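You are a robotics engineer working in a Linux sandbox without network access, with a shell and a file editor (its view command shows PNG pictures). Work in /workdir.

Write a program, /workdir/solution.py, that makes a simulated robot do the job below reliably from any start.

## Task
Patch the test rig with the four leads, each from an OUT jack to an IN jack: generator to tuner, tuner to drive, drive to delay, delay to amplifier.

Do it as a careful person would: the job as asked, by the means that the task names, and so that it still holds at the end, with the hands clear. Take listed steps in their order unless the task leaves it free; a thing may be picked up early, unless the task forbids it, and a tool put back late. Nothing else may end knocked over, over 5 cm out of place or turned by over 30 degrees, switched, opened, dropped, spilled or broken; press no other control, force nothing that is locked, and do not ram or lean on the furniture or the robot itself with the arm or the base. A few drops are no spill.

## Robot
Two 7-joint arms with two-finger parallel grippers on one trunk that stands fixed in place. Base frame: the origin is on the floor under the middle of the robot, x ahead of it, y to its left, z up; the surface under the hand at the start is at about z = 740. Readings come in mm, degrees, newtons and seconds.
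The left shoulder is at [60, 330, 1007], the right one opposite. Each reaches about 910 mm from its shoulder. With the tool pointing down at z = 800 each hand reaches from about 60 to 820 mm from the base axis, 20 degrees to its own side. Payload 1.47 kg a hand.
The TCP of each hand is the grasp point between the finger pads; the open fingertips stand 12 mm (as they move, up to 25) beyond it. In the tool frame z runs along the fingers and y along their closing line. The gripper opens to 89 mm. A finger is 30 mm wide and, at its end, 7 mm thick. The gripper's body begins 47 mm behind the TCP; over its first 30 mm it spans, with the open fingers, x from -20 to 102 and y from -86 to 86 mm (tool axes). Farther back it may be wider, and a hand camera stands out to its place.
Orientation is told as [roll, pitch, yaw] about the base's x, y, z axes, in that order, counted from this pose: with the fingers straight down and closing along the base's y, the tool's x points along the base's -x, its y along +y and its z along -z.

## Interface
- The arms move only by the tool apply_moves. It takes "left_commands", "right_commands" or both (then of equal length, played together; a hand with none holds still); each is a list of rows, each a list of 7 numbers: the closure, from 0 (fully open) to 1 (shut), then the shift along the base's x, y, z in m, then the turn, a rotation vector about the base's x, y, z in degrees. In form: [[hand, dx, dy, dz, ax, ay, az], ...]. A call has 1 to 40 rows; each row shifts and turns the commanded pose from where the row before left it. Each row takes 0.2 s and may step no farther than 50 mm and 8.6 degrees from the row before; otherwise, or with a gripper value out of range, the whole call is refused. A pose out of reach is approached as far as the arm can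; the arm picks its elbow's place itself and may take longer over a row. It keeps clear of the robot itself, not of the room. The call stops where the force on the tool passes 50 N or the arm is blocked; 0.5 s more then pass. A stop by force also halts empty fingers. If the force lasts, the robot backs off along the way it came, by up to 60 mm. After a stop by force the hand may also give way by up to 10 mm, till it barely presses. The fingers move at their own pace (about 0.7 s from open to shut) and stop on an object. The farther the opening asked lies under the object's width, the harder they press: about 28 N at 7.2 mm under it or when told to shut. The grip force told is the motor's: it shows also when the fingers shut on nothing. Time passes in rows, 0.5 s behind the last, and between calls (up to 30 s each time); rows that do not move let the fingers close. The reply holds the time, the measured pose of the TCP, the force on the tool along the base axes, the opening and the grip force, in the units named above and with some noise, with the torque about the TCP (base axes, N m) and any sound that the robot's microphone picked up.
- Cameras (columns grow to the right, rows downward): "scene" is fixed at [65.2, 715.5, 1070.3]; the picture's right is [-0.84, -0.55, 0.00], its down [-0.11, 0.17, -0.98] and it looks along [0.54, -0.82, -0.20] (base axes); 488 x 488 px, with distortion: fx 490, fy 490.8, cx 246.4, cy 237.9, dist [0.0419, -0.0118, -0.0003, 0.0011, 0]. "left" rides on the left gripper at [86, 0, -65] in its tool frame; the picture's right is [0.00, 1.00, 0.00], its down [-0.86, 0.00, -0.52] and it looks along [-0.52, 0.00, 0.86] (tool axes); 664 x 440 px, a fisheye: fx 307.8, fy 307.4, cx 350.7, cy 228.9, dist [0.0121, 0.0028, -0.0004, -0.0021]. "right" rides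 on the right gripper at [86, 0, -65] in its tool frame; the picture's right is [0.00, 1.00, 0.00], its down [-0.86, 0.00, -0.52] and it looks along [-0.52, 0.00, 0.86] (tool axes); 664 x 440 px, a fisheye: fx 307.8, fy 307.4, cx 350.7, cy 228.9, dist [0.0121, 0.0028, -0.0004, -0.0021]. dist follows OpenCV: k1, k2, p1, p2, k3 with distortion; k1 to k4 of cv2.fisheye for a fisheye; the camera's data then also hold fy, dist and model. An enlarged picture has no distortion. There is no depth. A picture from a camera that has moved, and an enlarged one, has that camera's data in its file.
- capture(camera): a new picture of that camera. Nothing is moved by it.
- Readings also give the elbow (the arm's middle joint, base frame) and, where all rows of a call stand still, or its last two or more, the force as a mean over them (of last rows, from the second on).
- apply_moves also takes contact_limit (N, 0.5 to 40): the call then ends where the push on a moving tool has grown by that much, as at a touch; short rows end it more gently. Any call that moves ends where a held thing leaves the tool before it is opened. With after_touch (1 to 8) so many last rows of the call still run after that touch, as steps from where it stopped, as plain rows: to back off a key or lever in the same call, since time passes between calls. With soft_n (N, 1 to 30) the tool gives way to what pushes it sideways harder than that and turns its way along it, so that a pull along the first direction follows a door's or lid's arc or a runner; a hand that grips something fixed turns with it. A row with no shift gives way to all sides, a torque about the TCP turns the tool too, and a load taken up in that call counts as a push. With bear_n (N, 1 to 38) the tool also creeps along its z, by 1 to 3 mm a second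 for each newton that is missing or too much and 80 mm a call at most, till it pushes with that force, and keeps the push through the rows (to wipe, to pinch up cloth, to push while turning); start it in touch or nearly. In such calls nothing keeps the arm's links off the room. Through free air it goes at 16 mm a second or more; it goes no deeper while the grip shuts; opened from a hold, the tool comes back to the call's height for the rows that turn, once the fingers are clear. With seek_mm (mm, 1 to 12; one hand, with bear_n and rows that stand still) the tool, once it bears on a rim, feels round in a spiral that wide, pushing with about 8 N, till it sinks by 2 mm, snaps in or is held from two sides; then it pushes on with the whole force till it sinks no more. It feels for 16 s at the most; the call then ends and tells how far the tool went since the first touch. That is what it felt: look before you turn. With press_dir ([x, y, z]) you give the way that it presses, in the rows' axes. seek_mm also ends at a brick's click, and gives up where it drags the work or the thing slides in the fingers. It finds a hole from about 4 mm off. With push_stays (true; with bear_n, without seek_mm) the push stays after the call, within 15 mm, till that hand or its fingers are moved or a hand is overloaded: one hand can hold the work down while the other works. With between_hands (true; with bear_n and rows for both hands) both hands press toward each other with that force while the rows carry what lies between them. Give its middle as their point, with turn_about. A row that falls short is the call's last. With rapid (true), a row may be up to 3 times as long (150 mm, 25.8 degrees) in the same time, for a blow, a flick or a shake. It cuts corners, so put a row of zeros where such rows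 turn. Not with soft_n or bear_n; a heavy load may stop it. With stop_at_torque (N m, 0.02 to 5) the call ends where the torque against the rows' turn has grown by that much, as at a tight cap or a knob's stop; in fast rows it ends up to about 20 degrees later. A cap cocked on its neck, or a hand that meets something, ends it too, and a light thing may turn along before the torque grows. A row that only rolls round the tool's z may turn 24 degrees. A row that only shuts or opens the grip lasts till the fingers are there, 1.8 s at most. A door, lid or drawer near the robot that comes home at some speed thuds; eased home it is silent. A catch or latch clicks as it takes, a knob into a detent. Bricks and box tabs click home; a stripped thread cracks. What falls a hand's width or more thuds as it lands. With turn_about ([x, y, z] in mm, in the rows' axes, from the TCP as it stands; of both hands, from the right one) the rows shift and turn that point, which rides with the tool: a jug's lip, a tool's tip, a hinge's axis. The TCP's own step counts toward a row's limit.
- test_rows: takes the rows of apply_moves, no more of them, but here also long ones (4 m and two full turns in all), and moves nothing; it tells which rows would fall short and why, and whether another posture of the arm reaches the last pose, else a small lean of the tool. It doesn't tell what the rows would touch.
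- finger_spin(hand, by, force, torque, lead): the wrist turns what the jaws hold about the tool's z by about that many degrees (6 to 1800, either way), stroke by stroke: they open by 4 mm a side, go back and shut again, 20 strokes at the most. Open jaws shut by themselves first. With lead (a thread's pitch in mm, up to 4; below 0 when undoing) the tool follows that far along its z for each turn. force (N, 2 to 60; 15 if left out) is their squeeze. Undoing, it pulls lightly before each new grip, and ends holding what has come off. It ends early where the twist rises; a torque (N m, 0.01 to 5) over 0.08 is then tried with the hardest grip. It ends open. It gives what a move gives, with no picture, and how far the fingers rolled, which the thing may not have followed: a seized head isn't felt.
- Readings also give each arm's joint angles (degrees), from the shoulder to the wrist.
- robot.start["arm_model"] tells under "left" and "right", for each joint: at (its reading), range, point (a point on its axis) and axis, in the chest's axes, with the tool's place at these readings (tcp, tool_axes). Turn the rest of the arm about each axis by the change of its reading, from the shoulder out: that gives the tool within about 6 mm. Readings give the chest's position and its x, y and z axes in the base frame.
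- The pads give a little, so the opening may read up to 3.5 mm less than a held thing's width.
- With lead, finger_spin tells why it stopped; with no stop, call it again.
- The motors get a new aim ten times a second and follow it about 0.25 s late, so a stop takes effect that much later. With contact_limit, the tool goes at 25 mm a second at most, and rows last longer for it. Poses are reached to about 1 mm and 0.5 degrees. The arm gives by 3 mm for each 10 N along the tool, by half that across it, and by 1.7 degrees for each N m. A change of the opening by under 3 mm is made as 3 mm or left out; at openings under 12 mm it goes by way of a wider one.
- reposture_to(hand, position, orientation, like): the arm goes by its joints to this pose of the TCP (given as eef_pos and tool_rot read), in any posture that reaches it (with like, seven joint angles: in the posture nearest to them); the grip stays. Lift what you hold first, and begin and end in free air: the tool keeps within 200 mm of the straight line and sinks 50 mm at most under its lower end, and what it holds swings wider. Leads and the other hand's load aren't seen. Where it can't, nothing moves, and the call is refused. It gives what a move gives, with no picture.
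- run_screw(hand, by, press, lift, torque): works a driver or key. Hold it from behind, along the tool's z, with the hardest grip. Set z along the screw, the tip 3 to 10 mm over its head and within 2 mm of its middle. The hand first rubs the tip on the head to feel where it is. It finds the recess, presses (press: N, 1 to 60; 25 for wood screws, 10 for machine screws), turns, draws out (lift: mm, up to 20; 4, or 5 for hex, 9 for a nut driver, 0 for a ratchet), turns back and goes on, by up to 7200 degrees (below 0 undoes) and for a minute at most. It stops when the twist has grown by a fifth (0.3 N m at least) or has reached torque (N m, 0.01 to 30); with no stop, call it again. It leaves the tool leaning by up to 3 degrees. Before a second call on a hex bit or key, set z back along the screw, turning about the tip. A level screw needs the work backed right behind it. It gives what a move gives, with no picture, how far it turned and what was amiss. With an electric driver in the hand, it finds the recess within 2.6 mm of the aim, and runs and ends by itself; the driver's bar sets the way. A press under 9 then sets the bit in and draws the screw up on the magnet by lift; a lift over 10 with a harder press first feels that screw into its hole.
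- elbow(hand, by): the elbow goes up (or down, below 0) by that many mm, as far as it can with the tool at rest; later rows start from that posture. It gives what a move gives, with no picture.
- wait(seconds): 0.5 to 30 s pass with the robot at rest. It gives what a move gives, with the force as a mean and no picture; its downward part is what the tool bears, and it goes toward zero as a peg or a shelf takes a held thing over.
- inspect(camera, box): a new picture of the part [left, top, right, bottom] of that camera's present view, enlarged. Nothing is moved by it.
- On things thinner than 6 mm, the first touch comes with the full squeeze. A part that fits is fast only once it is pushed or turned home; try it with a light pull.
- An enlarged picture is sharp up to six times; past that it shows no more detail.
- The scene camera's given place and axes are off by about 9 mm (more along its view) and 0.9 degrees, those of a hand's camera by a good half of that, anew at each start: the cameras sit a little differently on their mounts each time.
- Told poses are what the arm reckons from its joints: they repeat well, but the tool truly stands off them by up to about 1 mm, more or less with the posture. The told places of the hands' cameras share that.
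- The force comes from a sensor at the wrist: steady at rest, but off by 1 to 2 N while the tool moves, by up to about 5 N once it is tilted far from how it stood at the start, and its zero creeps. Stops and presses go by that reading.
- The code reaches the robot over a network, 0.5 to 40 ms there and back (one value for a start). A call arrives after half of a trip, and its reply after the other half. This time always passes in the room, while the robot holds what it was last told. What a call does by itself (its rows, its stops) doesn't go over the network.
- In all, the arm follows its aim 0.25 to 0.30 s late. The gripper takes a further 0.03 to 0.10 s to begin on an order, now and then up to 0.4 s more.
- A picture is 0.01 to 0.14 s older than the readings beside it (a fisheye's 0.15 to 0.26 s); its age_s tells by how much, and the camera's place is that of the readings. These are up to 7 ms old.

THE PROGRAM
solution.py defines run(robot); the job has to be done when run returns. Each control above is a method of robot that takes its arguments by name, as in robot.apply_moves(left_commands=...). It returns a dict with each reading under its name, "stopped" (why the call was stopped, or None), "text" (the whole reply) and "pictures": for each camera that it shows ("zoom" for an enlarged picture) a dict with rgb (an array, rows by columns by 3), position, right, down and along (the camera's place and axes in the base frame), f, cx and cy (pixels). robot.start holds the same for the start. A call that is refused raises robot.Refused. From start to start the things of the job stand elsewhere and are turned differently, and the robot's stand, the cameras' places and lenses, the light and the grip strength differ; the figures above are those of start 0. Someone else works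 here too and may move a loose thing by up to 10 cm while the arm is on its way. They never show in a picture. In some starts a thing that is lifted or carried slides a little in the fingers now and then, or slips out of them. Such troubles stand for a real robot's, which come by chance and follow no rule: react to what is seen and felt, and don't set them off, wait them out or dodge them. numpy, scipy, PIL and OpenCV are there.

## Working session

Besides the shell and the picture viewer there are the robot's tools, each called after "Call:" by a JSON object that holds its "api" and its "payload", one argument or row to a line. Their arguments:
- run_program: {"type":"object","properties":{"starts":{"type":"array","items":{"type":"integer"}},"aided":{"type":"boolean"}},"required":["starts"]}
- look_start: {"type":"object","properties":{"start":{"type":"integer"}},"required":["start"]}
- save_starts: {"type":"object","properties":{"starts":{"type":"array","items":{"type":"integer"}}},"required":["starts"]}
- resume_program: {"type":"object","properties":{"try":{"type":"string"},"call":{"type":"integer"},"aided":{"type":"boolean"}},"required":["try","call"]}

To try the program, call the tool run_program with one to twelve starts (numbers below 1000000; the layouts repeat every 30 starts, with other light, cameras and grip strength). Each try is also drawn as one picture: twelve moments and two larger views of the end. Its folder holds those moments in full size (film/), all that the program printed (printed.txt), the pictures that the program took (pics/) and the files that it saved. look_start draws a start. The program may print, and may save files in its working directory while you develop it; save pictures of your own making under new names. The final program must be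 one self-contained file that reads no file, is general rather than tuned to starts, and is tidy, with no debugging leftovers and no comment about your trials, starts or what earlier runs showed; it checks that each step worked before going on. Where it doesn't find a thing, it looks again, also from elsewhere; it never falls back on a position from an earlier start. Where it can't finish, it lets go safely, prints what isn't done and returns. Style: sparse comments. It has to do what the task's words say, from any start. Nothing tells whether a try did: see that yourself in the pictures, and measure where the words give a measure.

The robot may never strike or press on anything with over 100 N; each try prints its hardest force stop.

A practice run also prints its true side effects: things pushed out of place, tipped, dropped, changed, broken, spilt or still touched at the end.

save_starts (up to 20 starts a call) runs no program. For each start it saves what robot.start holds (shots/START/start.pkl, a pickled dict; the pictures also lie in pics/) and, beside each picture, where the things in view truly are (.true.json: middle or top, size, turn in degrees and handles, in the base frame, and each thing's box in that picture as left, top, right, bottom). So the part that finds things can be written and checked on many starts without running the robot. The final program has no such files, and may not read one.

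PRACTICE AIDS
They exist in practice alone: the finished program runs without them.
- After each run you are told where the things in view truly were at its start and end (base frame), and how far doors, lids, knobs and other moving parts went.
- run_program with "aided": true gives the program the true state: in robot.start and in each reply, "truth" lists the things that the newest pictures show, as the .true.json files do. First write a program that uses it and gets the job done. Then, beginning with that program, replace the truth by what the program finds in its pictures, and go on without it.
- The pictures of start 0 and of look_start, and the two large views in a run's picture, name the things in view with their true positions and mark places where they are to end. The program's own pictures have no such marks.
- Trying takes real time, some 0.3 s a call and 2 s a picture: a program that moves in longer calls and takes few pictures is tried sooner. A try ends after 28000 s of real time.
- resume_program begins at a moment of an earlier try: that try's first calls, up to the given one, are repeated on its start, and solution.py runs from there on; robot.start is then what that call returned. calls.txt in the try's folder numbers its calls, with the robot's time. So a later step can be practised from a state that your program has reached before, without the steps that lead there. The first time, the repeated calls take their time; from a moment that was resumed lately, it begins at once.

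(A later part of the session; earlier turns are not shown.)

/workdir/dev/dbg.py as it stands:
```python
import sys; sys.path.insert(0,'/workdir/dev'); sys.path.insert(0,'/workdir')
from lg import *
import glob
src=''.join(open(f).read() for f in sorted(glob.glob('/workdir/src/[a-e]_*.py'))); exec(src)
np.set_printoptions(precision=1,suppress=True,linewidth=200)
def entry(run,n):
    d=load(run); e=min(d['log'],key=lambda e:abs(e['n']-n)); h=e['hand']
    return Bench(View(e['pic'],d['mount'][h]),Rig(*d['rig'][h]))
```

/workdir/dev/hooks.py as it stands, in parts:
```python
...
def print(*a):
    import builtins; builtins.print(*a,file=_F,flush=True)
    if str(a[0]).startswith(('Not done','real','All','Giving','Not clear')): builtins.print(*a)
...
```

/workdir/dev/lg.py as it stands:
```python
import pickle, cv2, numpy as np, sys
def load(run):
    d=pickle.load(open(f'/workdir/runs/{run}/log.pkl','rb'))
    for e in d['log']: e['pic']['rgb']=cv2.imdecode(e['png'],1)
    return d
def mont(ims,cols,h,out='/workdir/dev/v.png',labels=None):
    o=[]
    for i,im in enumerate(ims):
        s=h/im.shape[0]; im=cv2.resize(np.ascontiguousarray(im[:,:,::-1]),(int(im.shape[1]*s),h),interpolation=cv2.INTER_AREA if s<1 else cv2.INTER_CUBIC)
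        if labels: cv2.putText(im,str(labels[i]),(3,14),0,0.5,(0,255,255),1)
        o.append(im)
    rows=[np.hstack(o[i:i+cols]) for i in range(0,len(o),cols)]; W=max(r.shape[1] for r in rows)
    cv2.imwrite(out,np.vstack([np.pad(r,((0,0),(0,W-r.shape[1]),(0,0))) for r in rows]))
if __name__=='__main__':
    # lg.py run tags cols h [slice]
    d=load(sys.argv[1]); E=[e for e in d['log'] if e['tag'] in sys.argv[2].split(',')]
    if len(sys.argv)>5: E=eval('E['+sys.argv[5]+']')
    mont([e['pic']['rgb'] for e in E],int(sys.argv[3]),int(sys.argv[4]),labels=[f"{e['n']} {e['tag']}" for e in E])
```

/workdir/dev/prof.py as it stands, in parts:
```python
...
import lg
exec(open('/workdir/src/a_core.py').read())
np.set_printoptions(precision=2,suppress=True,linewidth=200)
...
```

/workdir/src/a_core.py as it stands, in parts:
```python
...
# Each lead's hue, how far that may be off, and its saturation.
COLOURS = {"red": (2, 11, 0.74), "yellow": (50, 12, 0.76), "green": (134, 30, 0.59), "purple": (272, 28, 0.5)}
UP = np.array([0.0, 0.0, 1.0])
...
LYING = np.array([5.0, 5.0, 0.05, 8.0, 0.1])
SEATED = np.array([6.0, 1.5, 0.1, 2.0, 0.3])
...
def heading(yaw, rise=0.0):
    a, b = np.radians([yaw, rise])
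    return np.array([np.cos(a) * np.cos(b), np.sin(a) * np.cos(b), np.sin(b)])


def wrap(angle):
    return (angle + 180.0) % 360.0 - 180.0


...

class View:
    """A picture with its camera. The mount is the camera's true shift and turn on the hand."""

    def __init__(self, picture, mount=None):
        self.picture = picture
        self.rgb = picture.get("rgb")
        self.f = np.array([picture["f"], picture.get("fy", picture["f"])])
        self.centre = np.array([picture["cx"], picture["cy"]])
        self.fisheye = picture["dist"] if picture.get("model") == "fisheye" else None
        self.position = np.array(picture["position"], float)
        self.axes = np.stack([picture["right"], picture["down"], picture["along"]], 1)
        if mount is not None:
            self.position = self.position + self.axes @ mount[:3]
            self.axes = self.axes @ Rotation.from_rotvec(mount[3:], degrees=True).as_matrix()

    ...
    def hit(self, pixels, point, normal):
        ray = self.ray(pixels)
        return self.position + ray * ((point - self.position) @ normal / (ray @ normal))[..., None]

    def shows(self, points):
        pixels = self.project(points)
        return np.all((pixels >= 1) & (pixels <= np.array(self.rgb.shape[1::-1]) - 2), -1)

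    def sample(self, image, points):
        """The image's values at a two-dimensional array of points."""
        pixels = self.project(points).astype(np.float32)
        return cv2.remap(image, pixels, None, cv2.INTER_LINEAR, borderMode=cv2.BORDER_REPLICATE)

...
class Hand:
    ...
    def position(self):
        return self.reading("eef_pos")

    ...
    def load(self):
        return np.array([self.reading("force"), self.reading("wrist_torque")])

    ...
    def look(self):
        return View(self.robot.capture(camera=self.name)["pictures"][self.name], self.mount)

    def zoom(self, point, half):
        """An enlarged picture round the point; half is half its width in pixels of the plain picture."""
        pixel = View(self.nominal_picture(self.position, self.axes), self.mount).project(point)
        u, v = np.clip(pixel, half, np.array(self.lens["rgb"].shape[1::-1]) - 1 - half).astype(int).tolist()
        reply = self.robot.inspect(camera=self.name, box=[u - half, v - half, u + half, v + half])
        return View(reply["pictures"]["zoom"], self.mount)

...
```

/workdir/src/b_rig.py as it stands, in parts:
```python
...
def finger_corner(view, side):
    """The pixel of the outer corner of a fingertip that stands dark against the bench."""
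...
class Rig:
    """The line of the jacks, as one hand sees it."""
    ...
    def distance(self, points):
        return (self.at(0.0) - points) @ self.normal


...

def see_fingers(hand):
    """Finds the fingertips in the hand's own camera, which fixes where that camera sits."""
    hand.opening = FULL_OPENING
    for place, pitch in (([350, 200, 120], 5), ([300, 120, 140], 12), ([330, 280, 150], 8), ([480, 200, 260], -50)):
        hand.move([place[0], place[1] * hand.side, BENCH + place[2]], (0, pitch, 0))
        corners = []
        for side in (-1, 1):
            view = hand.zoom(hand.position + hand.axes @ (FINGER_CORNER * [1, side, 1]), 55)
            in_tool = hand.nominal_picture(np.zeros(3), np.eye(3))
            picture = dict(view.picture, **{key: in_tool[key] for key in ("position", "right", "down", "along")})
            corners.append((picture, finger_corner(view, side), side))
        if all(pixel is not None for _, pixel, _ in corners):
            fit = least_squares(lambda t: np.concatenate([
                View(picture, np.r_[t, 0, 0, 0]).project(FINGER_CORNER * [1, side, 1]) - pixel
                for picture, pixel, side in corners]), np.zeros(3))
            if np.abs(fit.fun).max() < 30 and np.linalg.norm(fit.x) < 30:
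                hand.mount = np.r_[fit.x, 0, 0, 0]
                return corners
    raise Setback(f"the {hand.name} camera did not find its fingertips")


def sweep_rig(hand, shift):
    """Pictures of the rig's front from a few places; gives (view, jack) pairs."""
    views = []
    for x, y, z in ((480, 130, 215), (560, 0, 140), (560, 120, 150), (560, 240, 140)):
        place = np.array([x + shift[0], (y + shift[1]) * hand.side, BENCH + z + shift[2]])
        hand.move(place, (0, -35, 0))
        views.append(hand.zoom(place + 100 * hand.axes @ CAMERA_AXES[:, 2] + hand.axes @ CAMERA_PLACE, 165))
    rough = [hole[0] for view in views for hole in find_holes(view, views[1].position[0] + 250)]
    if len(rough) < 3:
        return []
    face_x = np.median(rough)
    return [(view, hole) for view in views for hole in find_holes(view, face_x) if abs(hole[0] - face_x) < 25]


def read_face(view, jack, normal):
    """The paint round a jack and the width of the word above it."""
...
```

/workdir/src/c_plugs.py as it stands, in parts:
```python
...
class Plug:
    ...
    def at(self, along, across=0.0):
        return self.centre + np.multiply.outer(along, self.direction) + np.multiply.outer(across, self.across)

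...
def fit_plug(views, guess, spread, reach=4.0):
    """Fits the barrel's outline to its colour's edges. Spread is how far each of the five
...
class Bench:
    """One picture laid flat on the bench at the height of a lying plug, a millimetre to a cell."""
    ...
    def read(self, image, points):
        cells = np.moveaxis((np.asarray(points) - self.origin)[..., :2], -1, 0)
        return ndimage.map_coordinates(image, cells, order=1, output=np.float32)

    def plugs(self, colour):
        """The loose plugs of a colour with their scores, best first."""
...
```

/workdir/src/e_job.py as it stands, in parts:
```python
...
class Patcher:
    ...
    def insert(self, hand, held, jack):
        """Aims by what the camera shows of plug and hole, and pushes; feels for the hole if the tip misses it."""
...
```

View /workdir/dev/v.png

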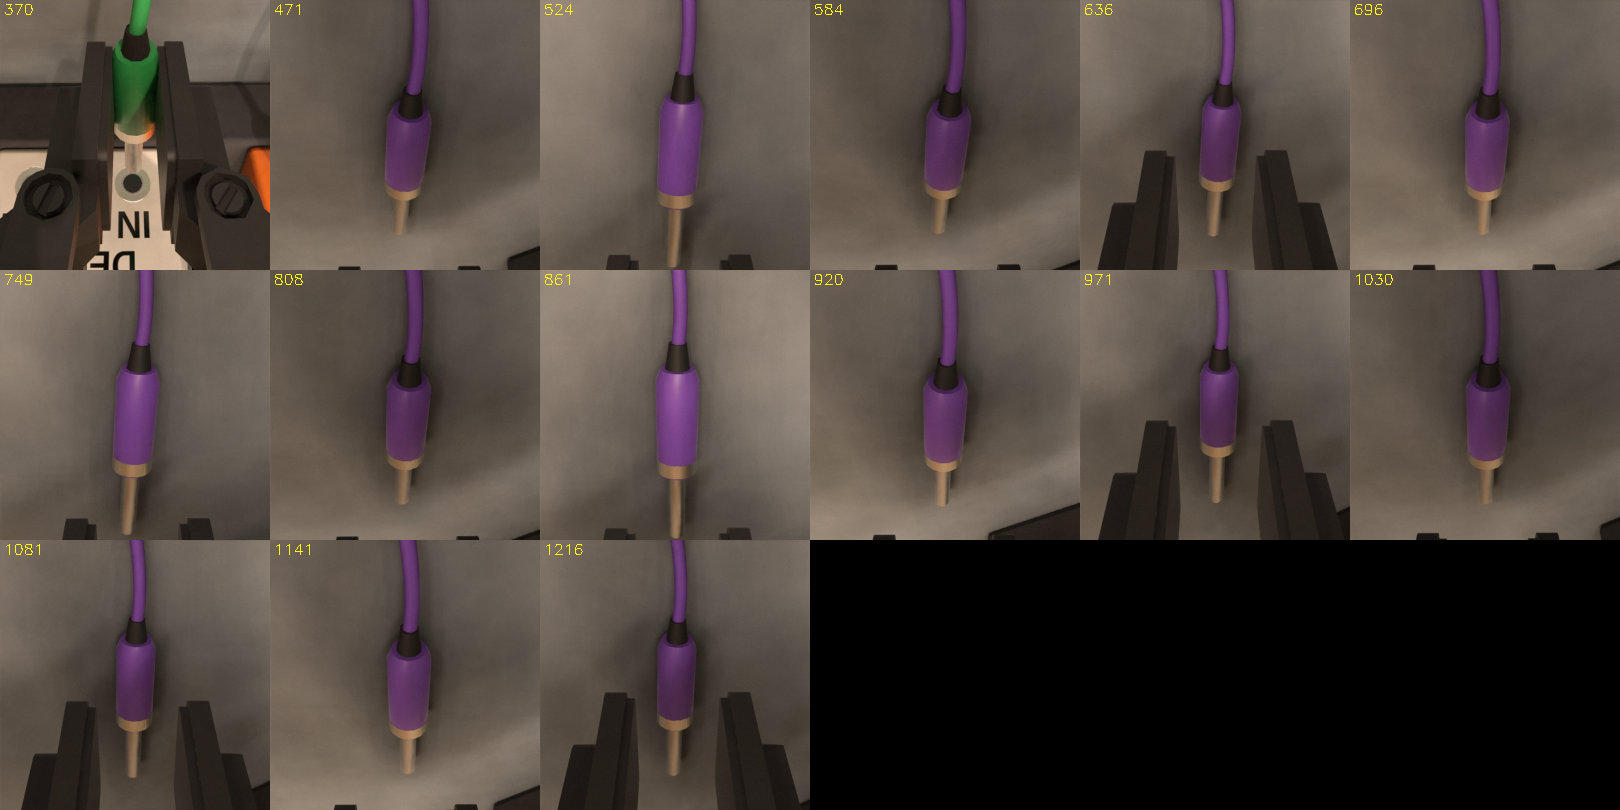

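```bash
cd /workdir && ls shots | tr '\n' ' '; cat > dev/hue.py <<'EOF'
import sys,glob,json,os,pickle; sys.path.insert(0,'/workdir/dev'); os.chdir('/workdir')
from dbg import *
from multiprocessing import Pool
def neutral(rgb):
    px=rgb[::4,::4].reshape(-1,3).astype(np.float32); v=px.max(1); s=1-px.min(1)/(v+1e-3)
    g=px[(s<0.4)&(v>45)&(v<235)]
    return np.median(g/g.mean(1,keepdims=True),0)
def hs(c):
    h,s,v=cv2.cvtColor(np.float32(c).reshape(1,1,3),cv2.COLOR_RGB2HSV)[0,0]; return h,s
def one(run):
    d=load(run); out=[]
    for e in d['log']:
        if e['tag'] not in('take_plug','gap','study','overview') or not e['truth']: continue
        v=View(e['pic'],d['mount'][e['hand']]); w=neutral(e['pic']['rgb'])
        for t in e['truth']:
            if not t['name'].endswith(' plug'): continue
            c=np.array(t['centre']); di=heading(t['yaw']+90)
            if c[2]>770: di=heading(0)
            pts=np.array([[c+a*di+b*np.cross(UP,di)+4*UP for a in range(-20,-3,3)] for b in(-2,0,2)])
            if not v.shows(pts).all(): continue
            col=np.median(v.sample(e['pic']['rgb'],pts).reshape(-1,3),0)
            out.append((run,e['hand'],e['tag'],t['name'].split()[0],*hs(col),*hs(col/w),*w,col.max()))
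    return out
if __name__=='__main__':
    runs=[os.path.basename(p) for k in('020','024','030','036','039') for p in glob.glob(f'runs/{k}_*')]
    R=sum(Pool(4).map(one,runs),[]); pickle.dump(R,open('dev/hue.pkl','wb')); print(len(R))
EOF
python3 dev/hue.py && python3 - <<'EOF'
import pickle,numpy as np,collections
R=pickle.load(open('/workdir/dev/hue.pkl','rb')); np.set_printoptions(precision=2,suppress=True,linewidth=200)
M={'red':2,'yellow':50,'green':134,'purple':272}; wrap=lambda a:(a+180)%360-180
for c in M:
  for tag in('take_plug','gap','overview'):
    G=collections.defaultdict(list)
    for r in R:
        if r[3]==c and r[2]==tag and abs(wrap(r[4]-M[c]))<45 and r[5]>0.3: G[r[:2]].append([wrap(r[4]-M[c]),r[5],wrap(r[6]-M[c]),r[7]])
    A=np.array([np.median(v,0) for v in G.values()]); P=np.percentile(A,[0,5,50,95,100],axis=0)
    print(f'{c:7}{tag:10}{len(A):3} hue',P[:,0].round(),'sat',P[:,1],'| WB hue',P[:,2].round(),'sat',P[:,3])
W=np.array([r[8:11] for r in R]); print('R/B',np.percentile(W[:,0]/W[:,2],[0,1,5,50,95,99,100]),'G',np.percentile(W[:,1],[0,1,50,99,100]))
import cv2,sys; sys.path.insert(0,'/workdir/dev'); from hue import neutral,hs
for n in (471,696,808):
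    im=cv2.imread(f'/workdir/runs/040_start1024/pics/{n}_zoom.png')[:,:,::-1]; w=neutral(im); k=im.shape[0]; c=np.median(im[int(k*.5):int(k*.6),int(k*.48):int(k*.53)].reshape(-1,3),0); print(n,w,w[0]/w[2],hs(c),hs(c/w))
EOF
```

```text
0 1 10 11 12 13 14 15 16 17 18 19 2 20 21 22 23 24 25 26 27 28 29 3 4 5 6 7 8 9 18276
red    take_plug  56 hue [1. 1. 3. 4. 5.] sat [0.73 0.74 0.78 0.81 0.83] | WB hue [1. 1. 2. 3. 3.] sat [0.73 0.75 0.77 0.79 0.8 ]
red    gap        83 hue [1. 2. 3. 4. 4.] sat [0.74 0.78 0.8  0.84 0.84] | WB hue [1. 2. 2. 3. 3.] sat [0.77 0.78 0.79 0.81 0.82]
red    overview  100 hue [-0.  1.  3.  4.  7.] sat [0.43 0.64 0.74 0.79 0.81] | WB hue [0. 1. 1. 2. 2.] sat [0.39 0.64 0.73 0.77 0.78]
yellow take_plug  77 hue [-23.  -9.  -6.  -3.   3.] sat [0.45 0.81 0.84 0.87 0.88] | WB hue [-25.  -8.  -6.  -5.  -5.] sat [0.37 0.82 0.83 0.85 0.86]
yellow gap        84 hue [-10.  -9.  -6.  -3.   2.] sat [0.8  0.82 0.85 0.89 0.9 ] | WB hue [-9. -8. -7. -6. -5.] sat [0.82 0.82 0.85 0.87 0.89]
yellow overview  100 hue [-9. -7. -4.  2.  6.] sat [0.56 0.69 0.79 0.85 0.86] | WB hue [-9. -6. -5. -1.  6.] sat [0.5  0.68 0.79 0.83 0.83]
green  take_plug  88 hue [-20. -14.  -7.   1.   7.] sat [0.37 0.53 0.57 0.62 0.65] | WB hue [-9. -7. -3. -1.  1.] sat [0.32 0.53 0.57 0.6  0.63]
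green  gap        96 hue [-12. -10.  -4.   2.   7.] sat [0.54 0.56 0.6  0.64 0.69] | WB hue [-5. -4. -2.  1.  2.] sat [0.55 0.57 0.59 0.62 0.65]
green  overview  100 hue [-11.  -9.  -3.   4.   8.] sat [0.44 0.53 0.57 0.62 0.65] | WB hue [-2. -1. -0.  1.  6.] sat [0.44 0.52 0.57 0.6  0.62]
purple take_plug  50 hue [-13.  -5.   3.  12.  14.] sat [0.47 0.48 0.52 0.55 0.56] | WB hue [-1. -1.  1.  2.  4.] sat [0.51 0.52 0.54 0.56 0.56]
purple gap        54 hue [-13.  -6.   3.  11.  15.] sat [0.47 0.49 0.52 0.56 0.57] | WB hue [-1. -0.  1.  2.  4.] sat [0.51 0.53 0.54 0.55 0.56]
purple overview  100 hue [-18.  -8.   1.  10.  20.] sat [0.36 0.43 0.5  0.55 0.56] | WB hue [-4. -3. -1. -0.  2.] sat [0.39 0.46 0.53 0.55 0.57]
R/B [0.79 0.85 0.92 1.04 1.17 1.27 1.31] G [1.   1.   1.02 1.04 1.05]
471 [1.1 1.  0.9] 1.2726462 (np.float32(295.7143), np.float32(0.46153846)) (np.float32(272.60342), np.float32(0.52591974))
696 [1.1 1.  0.9] 1.2771025 (np.float32(294.66666), np.float32(0.45918366)) (np.float32(271.53574), np.float32(0.5247372))
808 [1.1 1.  0.9] 1.2798343 (np.float32(294.2857), np.float32(0.47191012)) (np.float32(271.6188), np.float32(0.53648007))
```

```bash
cd /workdir && python3 - <<'EOF'
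def sub(p,a,b):
    s=open(p).read(); assert s.count(a)==1,(p,a); open(p,'w').write(s.replace(a,b))
sub('src/a_core.py','''class View:
''','''def balanced(picture):
    """The picture without the colour cast of light and camera, judged by what is nearly grey in it."""
    pixels = picture["rgb"][::4, ::4].reshape(-1, 3).astype(np.float32)
    top = pixels.max(1)
    grey = pixels[(pixels.min(1) > 0.6 * top) & (top > 30) & (top < 235)]
    cast = np.median(grey / grey.mean(1, keepdims=True), 0) if len(grey) > 50 else 1.0
    return dict(picture, rgb=np.clip(picture["rgb"] / cast + 0.5, 0, 255).astype(np.uint8))


class View:
''')
sub('src/a_core.py','''View(self.robot.capture(camera=self.name)["pictures"][self.name], self.mount)''','''View(balanced(self.robot.capture(camera=self.name)["pictures"][self.name]), self.mount)''')
sub('src/a_core.py','''View(reply["pictures"]["zoom"], self.mount)''','''View(balanced(reply["pictures"]["zoom"]), self.mount)''')
sub('src/a_core.py','''{"red": (2, 11, 0.74), "yellow": (50, 12, 0.76), "green": (134, 30, 0.59), "purple": (272, 28, 0.5)}''','''{"red": (3, 11, 0.74), "yellow": (47, 12, 0.76), "green": (132, 30, 0.58), "purple": (272, 28, 0.51)}''')
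EOF
cat > dev/wbtest.py <<'EOF'
import sys,glob,json,os,pickle; sys.path.insert(0,'/workdir/dev'); os.chdir('/workdir'); os.environ['OMP_NUM_THREADS']='1'
from dbg import *
from multiprocessing import Pool
cv2.setNumThreads(1)
OLD={"red": (2, 11, 0.74), "yellow": (50, 12, 0.76), "green": (134, 30, 0.59), "purple": (272, 28, 0.5)}; NEW=dict(COLOURS)
MODES={'old':None,'wb':(1,1,1),'warm':(1.1,1,0.88),'cool':(0.88,1,1.1),'dark':(0.6,0.6,0.6),'bright':(1.4,1.4,1.4)}
def pic(e,m):
    COLOURS.update(OLD if m=='old' else NEW)
    if m=='old': return e['pic']
    return balanced(dict(e['pic'],rgb=np.clip(e['pic']['rgb']*np.array(MODES[m]),0,255).astype(np.uint8)))
def one(run):
    d=load(run); out=[]; L=d['log']; rs=np.random.default_rng(0)
    for m in MODES:
        for e in [e for e in L if e['tag']=='take_plug'][:8]:
            v=View(pic(e,m),d['mount'][e['hand']]); c=v.hit(np.array(v.rgb.shape[1::-1])/2,747*UP,UP)
            T=[t for t in e['truth'] if t['name'].endswith(' plug') and t['centre'][2]<750]
            if not T: continue
            t=min(T,key=lambda t:np.linalg.norm(np.array(t['centre'])-c)); tc=np.array(t['centre']); 
            if np.linalg.norm(tc-c)>25: continue
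            y=min((t['yaw']+90,t['yaw']-90),key=lambda y:abs(wrap(y-np.degrees(np.arctan2(*(tc-c)[1::-1])))))
            p,f=fit_plug([v],Plug(t['name'].split()[0],np.r_[tc[:2]+[1.5,-1],746.9],heading(y+3)),LYING,6.0)
            out.append((m,'take',run,e['n'],f.mean(),(p.centre-tc)@p.direction,(p.centre-tc)@p.across))
        for e in [e for e in L if e['tag']=='gap'][-8:]:
            v=View(pic(e,m),d['mount'][e['hand']]); rig=Rig(*d['rig'][e['hand']]); c=v.hit(np.array(v.rgb.shape[1::-1])/2,rig.z*UP,UP)
            t=min([t for t in e['truth'] if t['name'].endswith(' plug') and t['centre'][2]>780],key=lambda t:abs(t['centre'][1]-c[1]))
            p,f=fit_plug([v],Plug(t['name'].split()[0],rig.at(t['centre'][1])-8*rig.normal,rig.normal),SEATED)
            out.append((m,'gap',run,e['n'],f.mean(),rig.distance(p.at(8.0)),0))
        for e in [e for e in L if e['tag']=='overview'][:2]:
            b=Bench(View(pic(e,m),d['mount'][e['hand']]),Rig(*d['rig'][e['hand']])); F=[(p,s) for c in COLOURS for p,s in b.plugs(c)]
            T=[t for t in e['truth'] if t['name'].endswith(' plug')]
            near=lambda p,t:p.colour in t['name'] and np.linalg.norm(p.centre-t['centre'])<14
            for t in T:
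                if abs(t['centre'][1]-b.view.position[1])<170: out.append((m,'over',run,e['n'],max([s for p,s in F if near(p,t)]+[0]),0,0))
            out.append((m,'false',run,e['n'],sum(not any(near(p,t) for t in T) for p,s in F),0,0))
        for e in [e for e in L if e['tag']=='see_fingers'][:4]:
            v=View(pic(e,m)); k=[x for x in L if x['tag']=='see_fingers' and x['hand']==e['hand']].index(e)
            r=finger_corner(v,1 if k%2 else -1); out.append((m,'finger',run,e['n'],r is not None,*(r if r is not None else (np.nan,np.nan))))
        seat=sorted(t['centre'][1] for t in {(t['name'],round(t['centre'][1]/8)):t for e in L if e['tag']=='gap' for t in e['truth'] if t['name'].endswith(' plug') and t['centre'][2]>780}.values()); top=seat[-1]
        for nm,y in (('drive',130),('drive',90),('tuner',22),('tuner',-18),('delay',-86),('delay',-126)):
            y=y+top-220; e=min([e for e in L if e['tag']=='sweep_rig'],key=lambda e:abs(e['pic']['position'][1]-y)+0.3*e['pic']['position'][2]); rig=Rig(*d['rig'][e['hand']])
            paint,w=read_face(View(pic(e,m),d['mount'][e['hand']]),rig.at(y),rig.normal); out.append((m,nm,run,e['n'],paint[0]/paint.sum(),paint[2]/paint.sum(),w))
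    return out
if __name__=='__main__':
    runs=[os.path.basename(p) for k in('024','036','039') for p in glob.glob(f'runs/{k}_*')]
    R=sum(Pool(os.cpu_count()).map(one,runs),[]); pickle.dump(R,open('dev/wb.pkl','wb'))
    np.set_printoptions(precision=2,suppress=True,linewidth=200)
    for k in('take','gap','over','false','finger','drive','tuner','delay'):
        for m in MODES:
            A=np.array([r[4:] for r in R if r[:2]==(m,k)],float)
            print(f'{k:7}{m:7}{len(A):4} mean {A[:,0].mean():.3f}',np.percentile(A[:,0],[0,2,50,100]),*([np.nanpercentile(A[:,i],[0,2,50,98,100]) for i in(1,2)] if k in('take','gap','drive','tuner','delay') else []))
EOF
nproc; time python3 dev/wbtest.py
```

```text
2
Still running in the background as job /tmp/bash_jobs.1000/0e0152d03594 (pid 7471).
```

```bash
cat /tmp/bash_jobs.1000/0e0152d03594/stdout; tail -5 /tmp/bash_jobs.1000/0e0152d03594/stderr
```

```text
2
take   old     286 mean 0.984 [0.75 0.82 1.   1.  ] [-3.13 -2.04 -0.37  1.66  2.87] [-1.98 -1.59  0.04  1.57  2.  ]
take   wb      286 mean 0.988 [0.75 0.83 1.   1.  ] [-3.13 -2.04 -0.36  1.72  2.87] [-1.98 -1.59  0.02  1.58  1.98]
take   warm    286 mean 0.988 [0.75 0.82 1.   1.  ] [-3.14 -2.04 -0.36  1.71  2.88] [-1.97 -1.59  0.01  1.57  2.  ]
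take   cool    286 mean 0.988 [0.75 0.82 1.   1.  ] [-3.15 -2.05 -0.36  1.72  2.88] [-1.97 -1.59  0.01  1.57  1.99]
take   dark    286 mean 0.989 [0.75 0.82 1.   1.  ] [-3.09 -2.02 -0.33  1.71  2.91] [-1.96 -1.59  0.03  1.58  2.  ]
take   bright  286 mean 0.988 [0.75 0.82 1.   1.  ] [-3.16 -2.05 -0.37  1.72  2.84] [-1.98 -1.59  0.01  1.57  2.01]
gap    old     285 mean 0.941 [0.27 0.82 0.95 1.  ] [-2.46 -1.33  0.43  2.45  3.8 ] [0. 0. 0. 0. 0.]
gap    wb      285 mean 0.949 [0.34 0.84 0.96 1.  ] [-2.48 -1.35  0.43  2.45  3.81] [0. 0. 0. 0. 0.]
gap    warm    285 mean 0.945 [0.32 0.82 0.95 1.  ] [-2.49 -1.35  0.44  2.45  3.81] [0. 0. 0. 0. 0.]
gap    cool    285 mean 0.946 [0.34 0.83 0.96 1.  ] [-2.5  -1.35  0.43  2.45  3.81] [0. 0. 0. 0. 0.]
gap    dark    285 mean 0.955 [0.3  0.84 0.96 1.  ] [-2.51 -1.37  0.41  2.44  3.79] [0. 0. 0. 0. 0.]
gap    bright  285 mean 0.940 [0.34 0.82 0.95 1.  ] [-2.48 -1.35  0.44  2.46  3.82] [0. 0. 0. 0. 0.]
over   old     298 mean 1.424 [1.31 1.33 1.43 1.49]
over   wb      298 mean 1.427 [1.04 1.34 1.43 1.49]
over   warm    298 mean 1.426 [0.68 1.34 1.43 1.49]
over   cool    298 mean 1.429 [1.04 1.35 1.43 1.49]
over   dark    298 mean 1.420 [1.05 1.33 1.43 1.49]
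over   bright  298 mean 1.302 [0.   0.   1.42 1.49]
false  old      72 mean 0.708 [0. 0. 0. 4.]
false  wb       72 mean 0.278 [0. 0. 0. 2.]
false  warm     72 mean 0.306 [0. 0. 0. 2.]
false  cool     72 mean 0.278 [0. 0. 0. 2.]
false  dark     72 mean 0.153 [0. 0. 0. 2.]
false  bright   72 mean 0.542 [0. 0. 0. 3.]
finger old     144 mean 1.000 [1. 1. 1. 1.]
finger wb      144 mean 1.000 [1. 1. 1. 1.]
finger warm    144 mean 1.000 [1. 1. 1. 1.]
finger cool    144 mean 1.000 [1. 1. 1. 1.]
finger dark    144 mean 1.000 [1. 1. 1. 1.]
finger bright  144 mean 1.000 [1. 1. 1. 1.]
drive  old      72 mean 0.170 [0.13 0.13 0.17 0.2 ] [0.48 0.5  0.53 0.57 0.58] [11.   11.   16.12 22.   22.  ]
drive  wb       72 mean 0.160 [0.14 0.14 0.16 0.19] [0.51 0.52 0.55 0.57 0.57] [11.   11.   16.12 22.   22.  ]
drive  warm     72 mean 0.162 [0.14 0.15 0.16 0.19] [0.51 0.52 0.55 0.56 0.57] [11.   11.   16.12 22.   22.  ]
drive  cool     72 mean 0.160 [0.14 0.14 0.16 0.19] [0.52 0.52 0.55 0.57 0.57] [11.   11.   16.12 22.   22.  ]
drive  dark     72 mean 0.161 [0.14 0.14 0.16 0.19] [0.51 0.52 0.55 0.57 0.57] [11.   11.   16.12 22.   22.  ]
drive  bright   72 mean 0.162 [0.14 0.15 0.16 0.19] [0.51 0.52 0.55 0.56 0.57] [11.   11.   16.38 22.14 22.25]
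tuner  old      72 mean 0.637 [0.6  0.61 0.63 0.68] [0.03 0.04 0.07 0.09 0.1 ] [11.   11.   15.62 21.89 22.  ]
tuner  wb       72 mean 0.629 [0.6  0.61 0.63 0.66] [0.04 0.04 0.07 0.1  0.1 ] [11.   11.   15.62 21.89 22.  ]
tuner  warm     72 mean 0.633 [0.6  0.61 0.63 0.66] [0.04 0.04 0.07 0.1  0.1 ] [11.   11.   15.62 21.89 22.  ]
tuner  cool     72 mean 0.631 [0.6  0.61 0.63 0.66] [0.04 0.04 0.07 0.1  0.1 ] [11.   11.   15.62 21.89 22.  ]
tuner  dark     72 mean 0.633 [0.61 0.61 0.63 0.67] [0.04 0.04 0.07 0.09 0.1 ] [11.   11.   15.62 21.89 22.  ]
tuner  bright   72 mean 0.631 [0.61 0.61 0.63 0.66] [0.04 0.04 0.07 0.1  0.1 ] [11.   11.   15.62 21.89 22.  ]
delay  old      72 mean 0.351 [0.32 0.33 0.35 0.37] [0.29 0.29 0.31 0.33 0.34] [10.75 10.75 15.38 21.75 21.75]
delay  wb       72 mean 0.339 [0.33 0.33 0.34 0.34] [0.32 0.32 0.33 0.33 0.33] [10.75 10.75 15.5  21.75 21.75]
delay  warm     72 mean 0.343 [0.34 0.34 0.34 0.35] [0.32 0.32 0.32 0.33 0.33] [10.75 10.75 15.38 21.75 21.75]
delay  cool     72 mean 0.340 [0.33 0.33 0.34 0.35] [0.32 0.32 0.33 0.33 0.33] [10.75 10.75 15.5  21.75 21.75]
delay  dark     72 mean 0.343 [0.34 0.34 0.34 0.35] [0.32 0.32 0.32 0.33 0.33] [10.75 10.75 15.38 21.75 21.75]
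delay  bright   72 mean 0.338 [0.32 0.32 0.34 0.35] [0.32 0.32 0.33 0.34 0.34] [10.5  10.75 15.38 21.75 21.75]

real	10m40.570s
user	18m28.088s
sys	0m15.314s
```

```bash
cd /workdir && python3 - <<'EOF'
import sys,pickle,glob,os; sys.path.insert(0,'dev')
from dbg import *
R=pickle.load(open('dev/wb.pkl','rb'))
bad=[r for r in R if r[1]=='over' and r[4]<1.25]; import collections
print([r[:5] for r in bad if r[0]=='wb']); print(collections.Counter((r[2],r[3]) for r in bad if r[0]=='bright'))
def cast(rgb,hi=235,crop=False):
    if crop: h,w=rgb.shape[:2]; rgb=rgb[:h*3//4,w//4:w*3//4]
    p=rgb[::4,::4].reshape(-1,3).astype(np.float32); t=p.max(1); g=p[(p.min(1)>0.6*t)&(t>30)&(t<hi)]; c=np.median(g/g.mean(1,keepdims=True),0); return c[0]/c[2],np.median(g.max(1))
rows=[]
for run in sorted({r[2] for r in R}):
    d=pickle.load(open(f'runs/{run}/log.pkl','rb'))
    for h in('left','right'):
        o=[e for e in d['log'] if e['tag']=='overview' and e['hand']==h][0]; z=[e for e in d['log'] if e['tag']=='study' and e['hand']==h][0]
        o,z=(cv2.imdecode(e['png'],1) for e in(o,z)); rows.append([*cast(o),cast(o,254,True)[0],*cast(z),np.percentile(o[100:300,250:450].max(2),90)])
A=np.array(rows); np.set_printoptions(precision=3); print('over/zoom',np.percentile(A[:,0]/A[:,3],[0,5,50,95,100]),'crop/zoom',np.percentile(A[:,2]/A[:,3],[0,5,50,95,100]),'bench p90',np.percentile(A[:,5],[0,50,95,100]))
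r=[r for r in bad if r[0]=='wb'][0]; e=[e for e in load(r[2])['log'] if e['n']==r[3]][0]
r=[r for r in bad if r[0]=='bright'][0]; f=[e for e in load(r[2])['log'] if e['n']==r[3]][0]; br=dict(f['pic'],rgb=np.clip(f['pic']['rgb']*1.4,0,255).astype(np.uint8))
mont([e['pic']['rgb'],balanced(e['pic'])['rgb'],br['rgb'],balanced(br)['rgb']],2,400)
EOF
```

```text
[('wb', 'over', '036_start64', 29, np.float64(1.041520435939674))]
Counter({('024_start56', 33): 2, ('024_start59', 33): 2, ('024_start51', 30): 2, ('024_start53', 33): 2, ('024_start57', 33): 2, ('024_start55', 33): 2, ('036_start61', 33): 2, ('036_start83', 33): 2, ('036_start68', 33): 2, ('036_start66', 33): 2, ('036_start79', 33): 2, ('039_start82', 33): 2, ('039_start79', 33): 2, ('039_start77', 33): 2, ('024_start56', 30): 1, ('024_start59', 30): 1, ('024_start58', 30): 1, ('024_start58', 33): 1, ('036_start61', 30): 1, ('036_start63', 33): 1, ('036_start88', 30): 1, ('036_start76', 33): 1, ('036_start74', 30): 1, ('036_start74', 33): 1, ('036_start64', 29): 1, ('036_start64', 32): 1, ('039_start80', 33): 1, ('039_start74', 30): 1, ('039_start74', 33): 1, ('039_start77', 30): 1, ('039_start71', 32): 1, ('039_start73', 30): 1})
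over/zoom [0.997 0.999 1.006 1.014 1.017] crop/zoom [0.995 0.997 1.    1.006 1.009] bench p90 [104.  138.5 158.  177. ]
```

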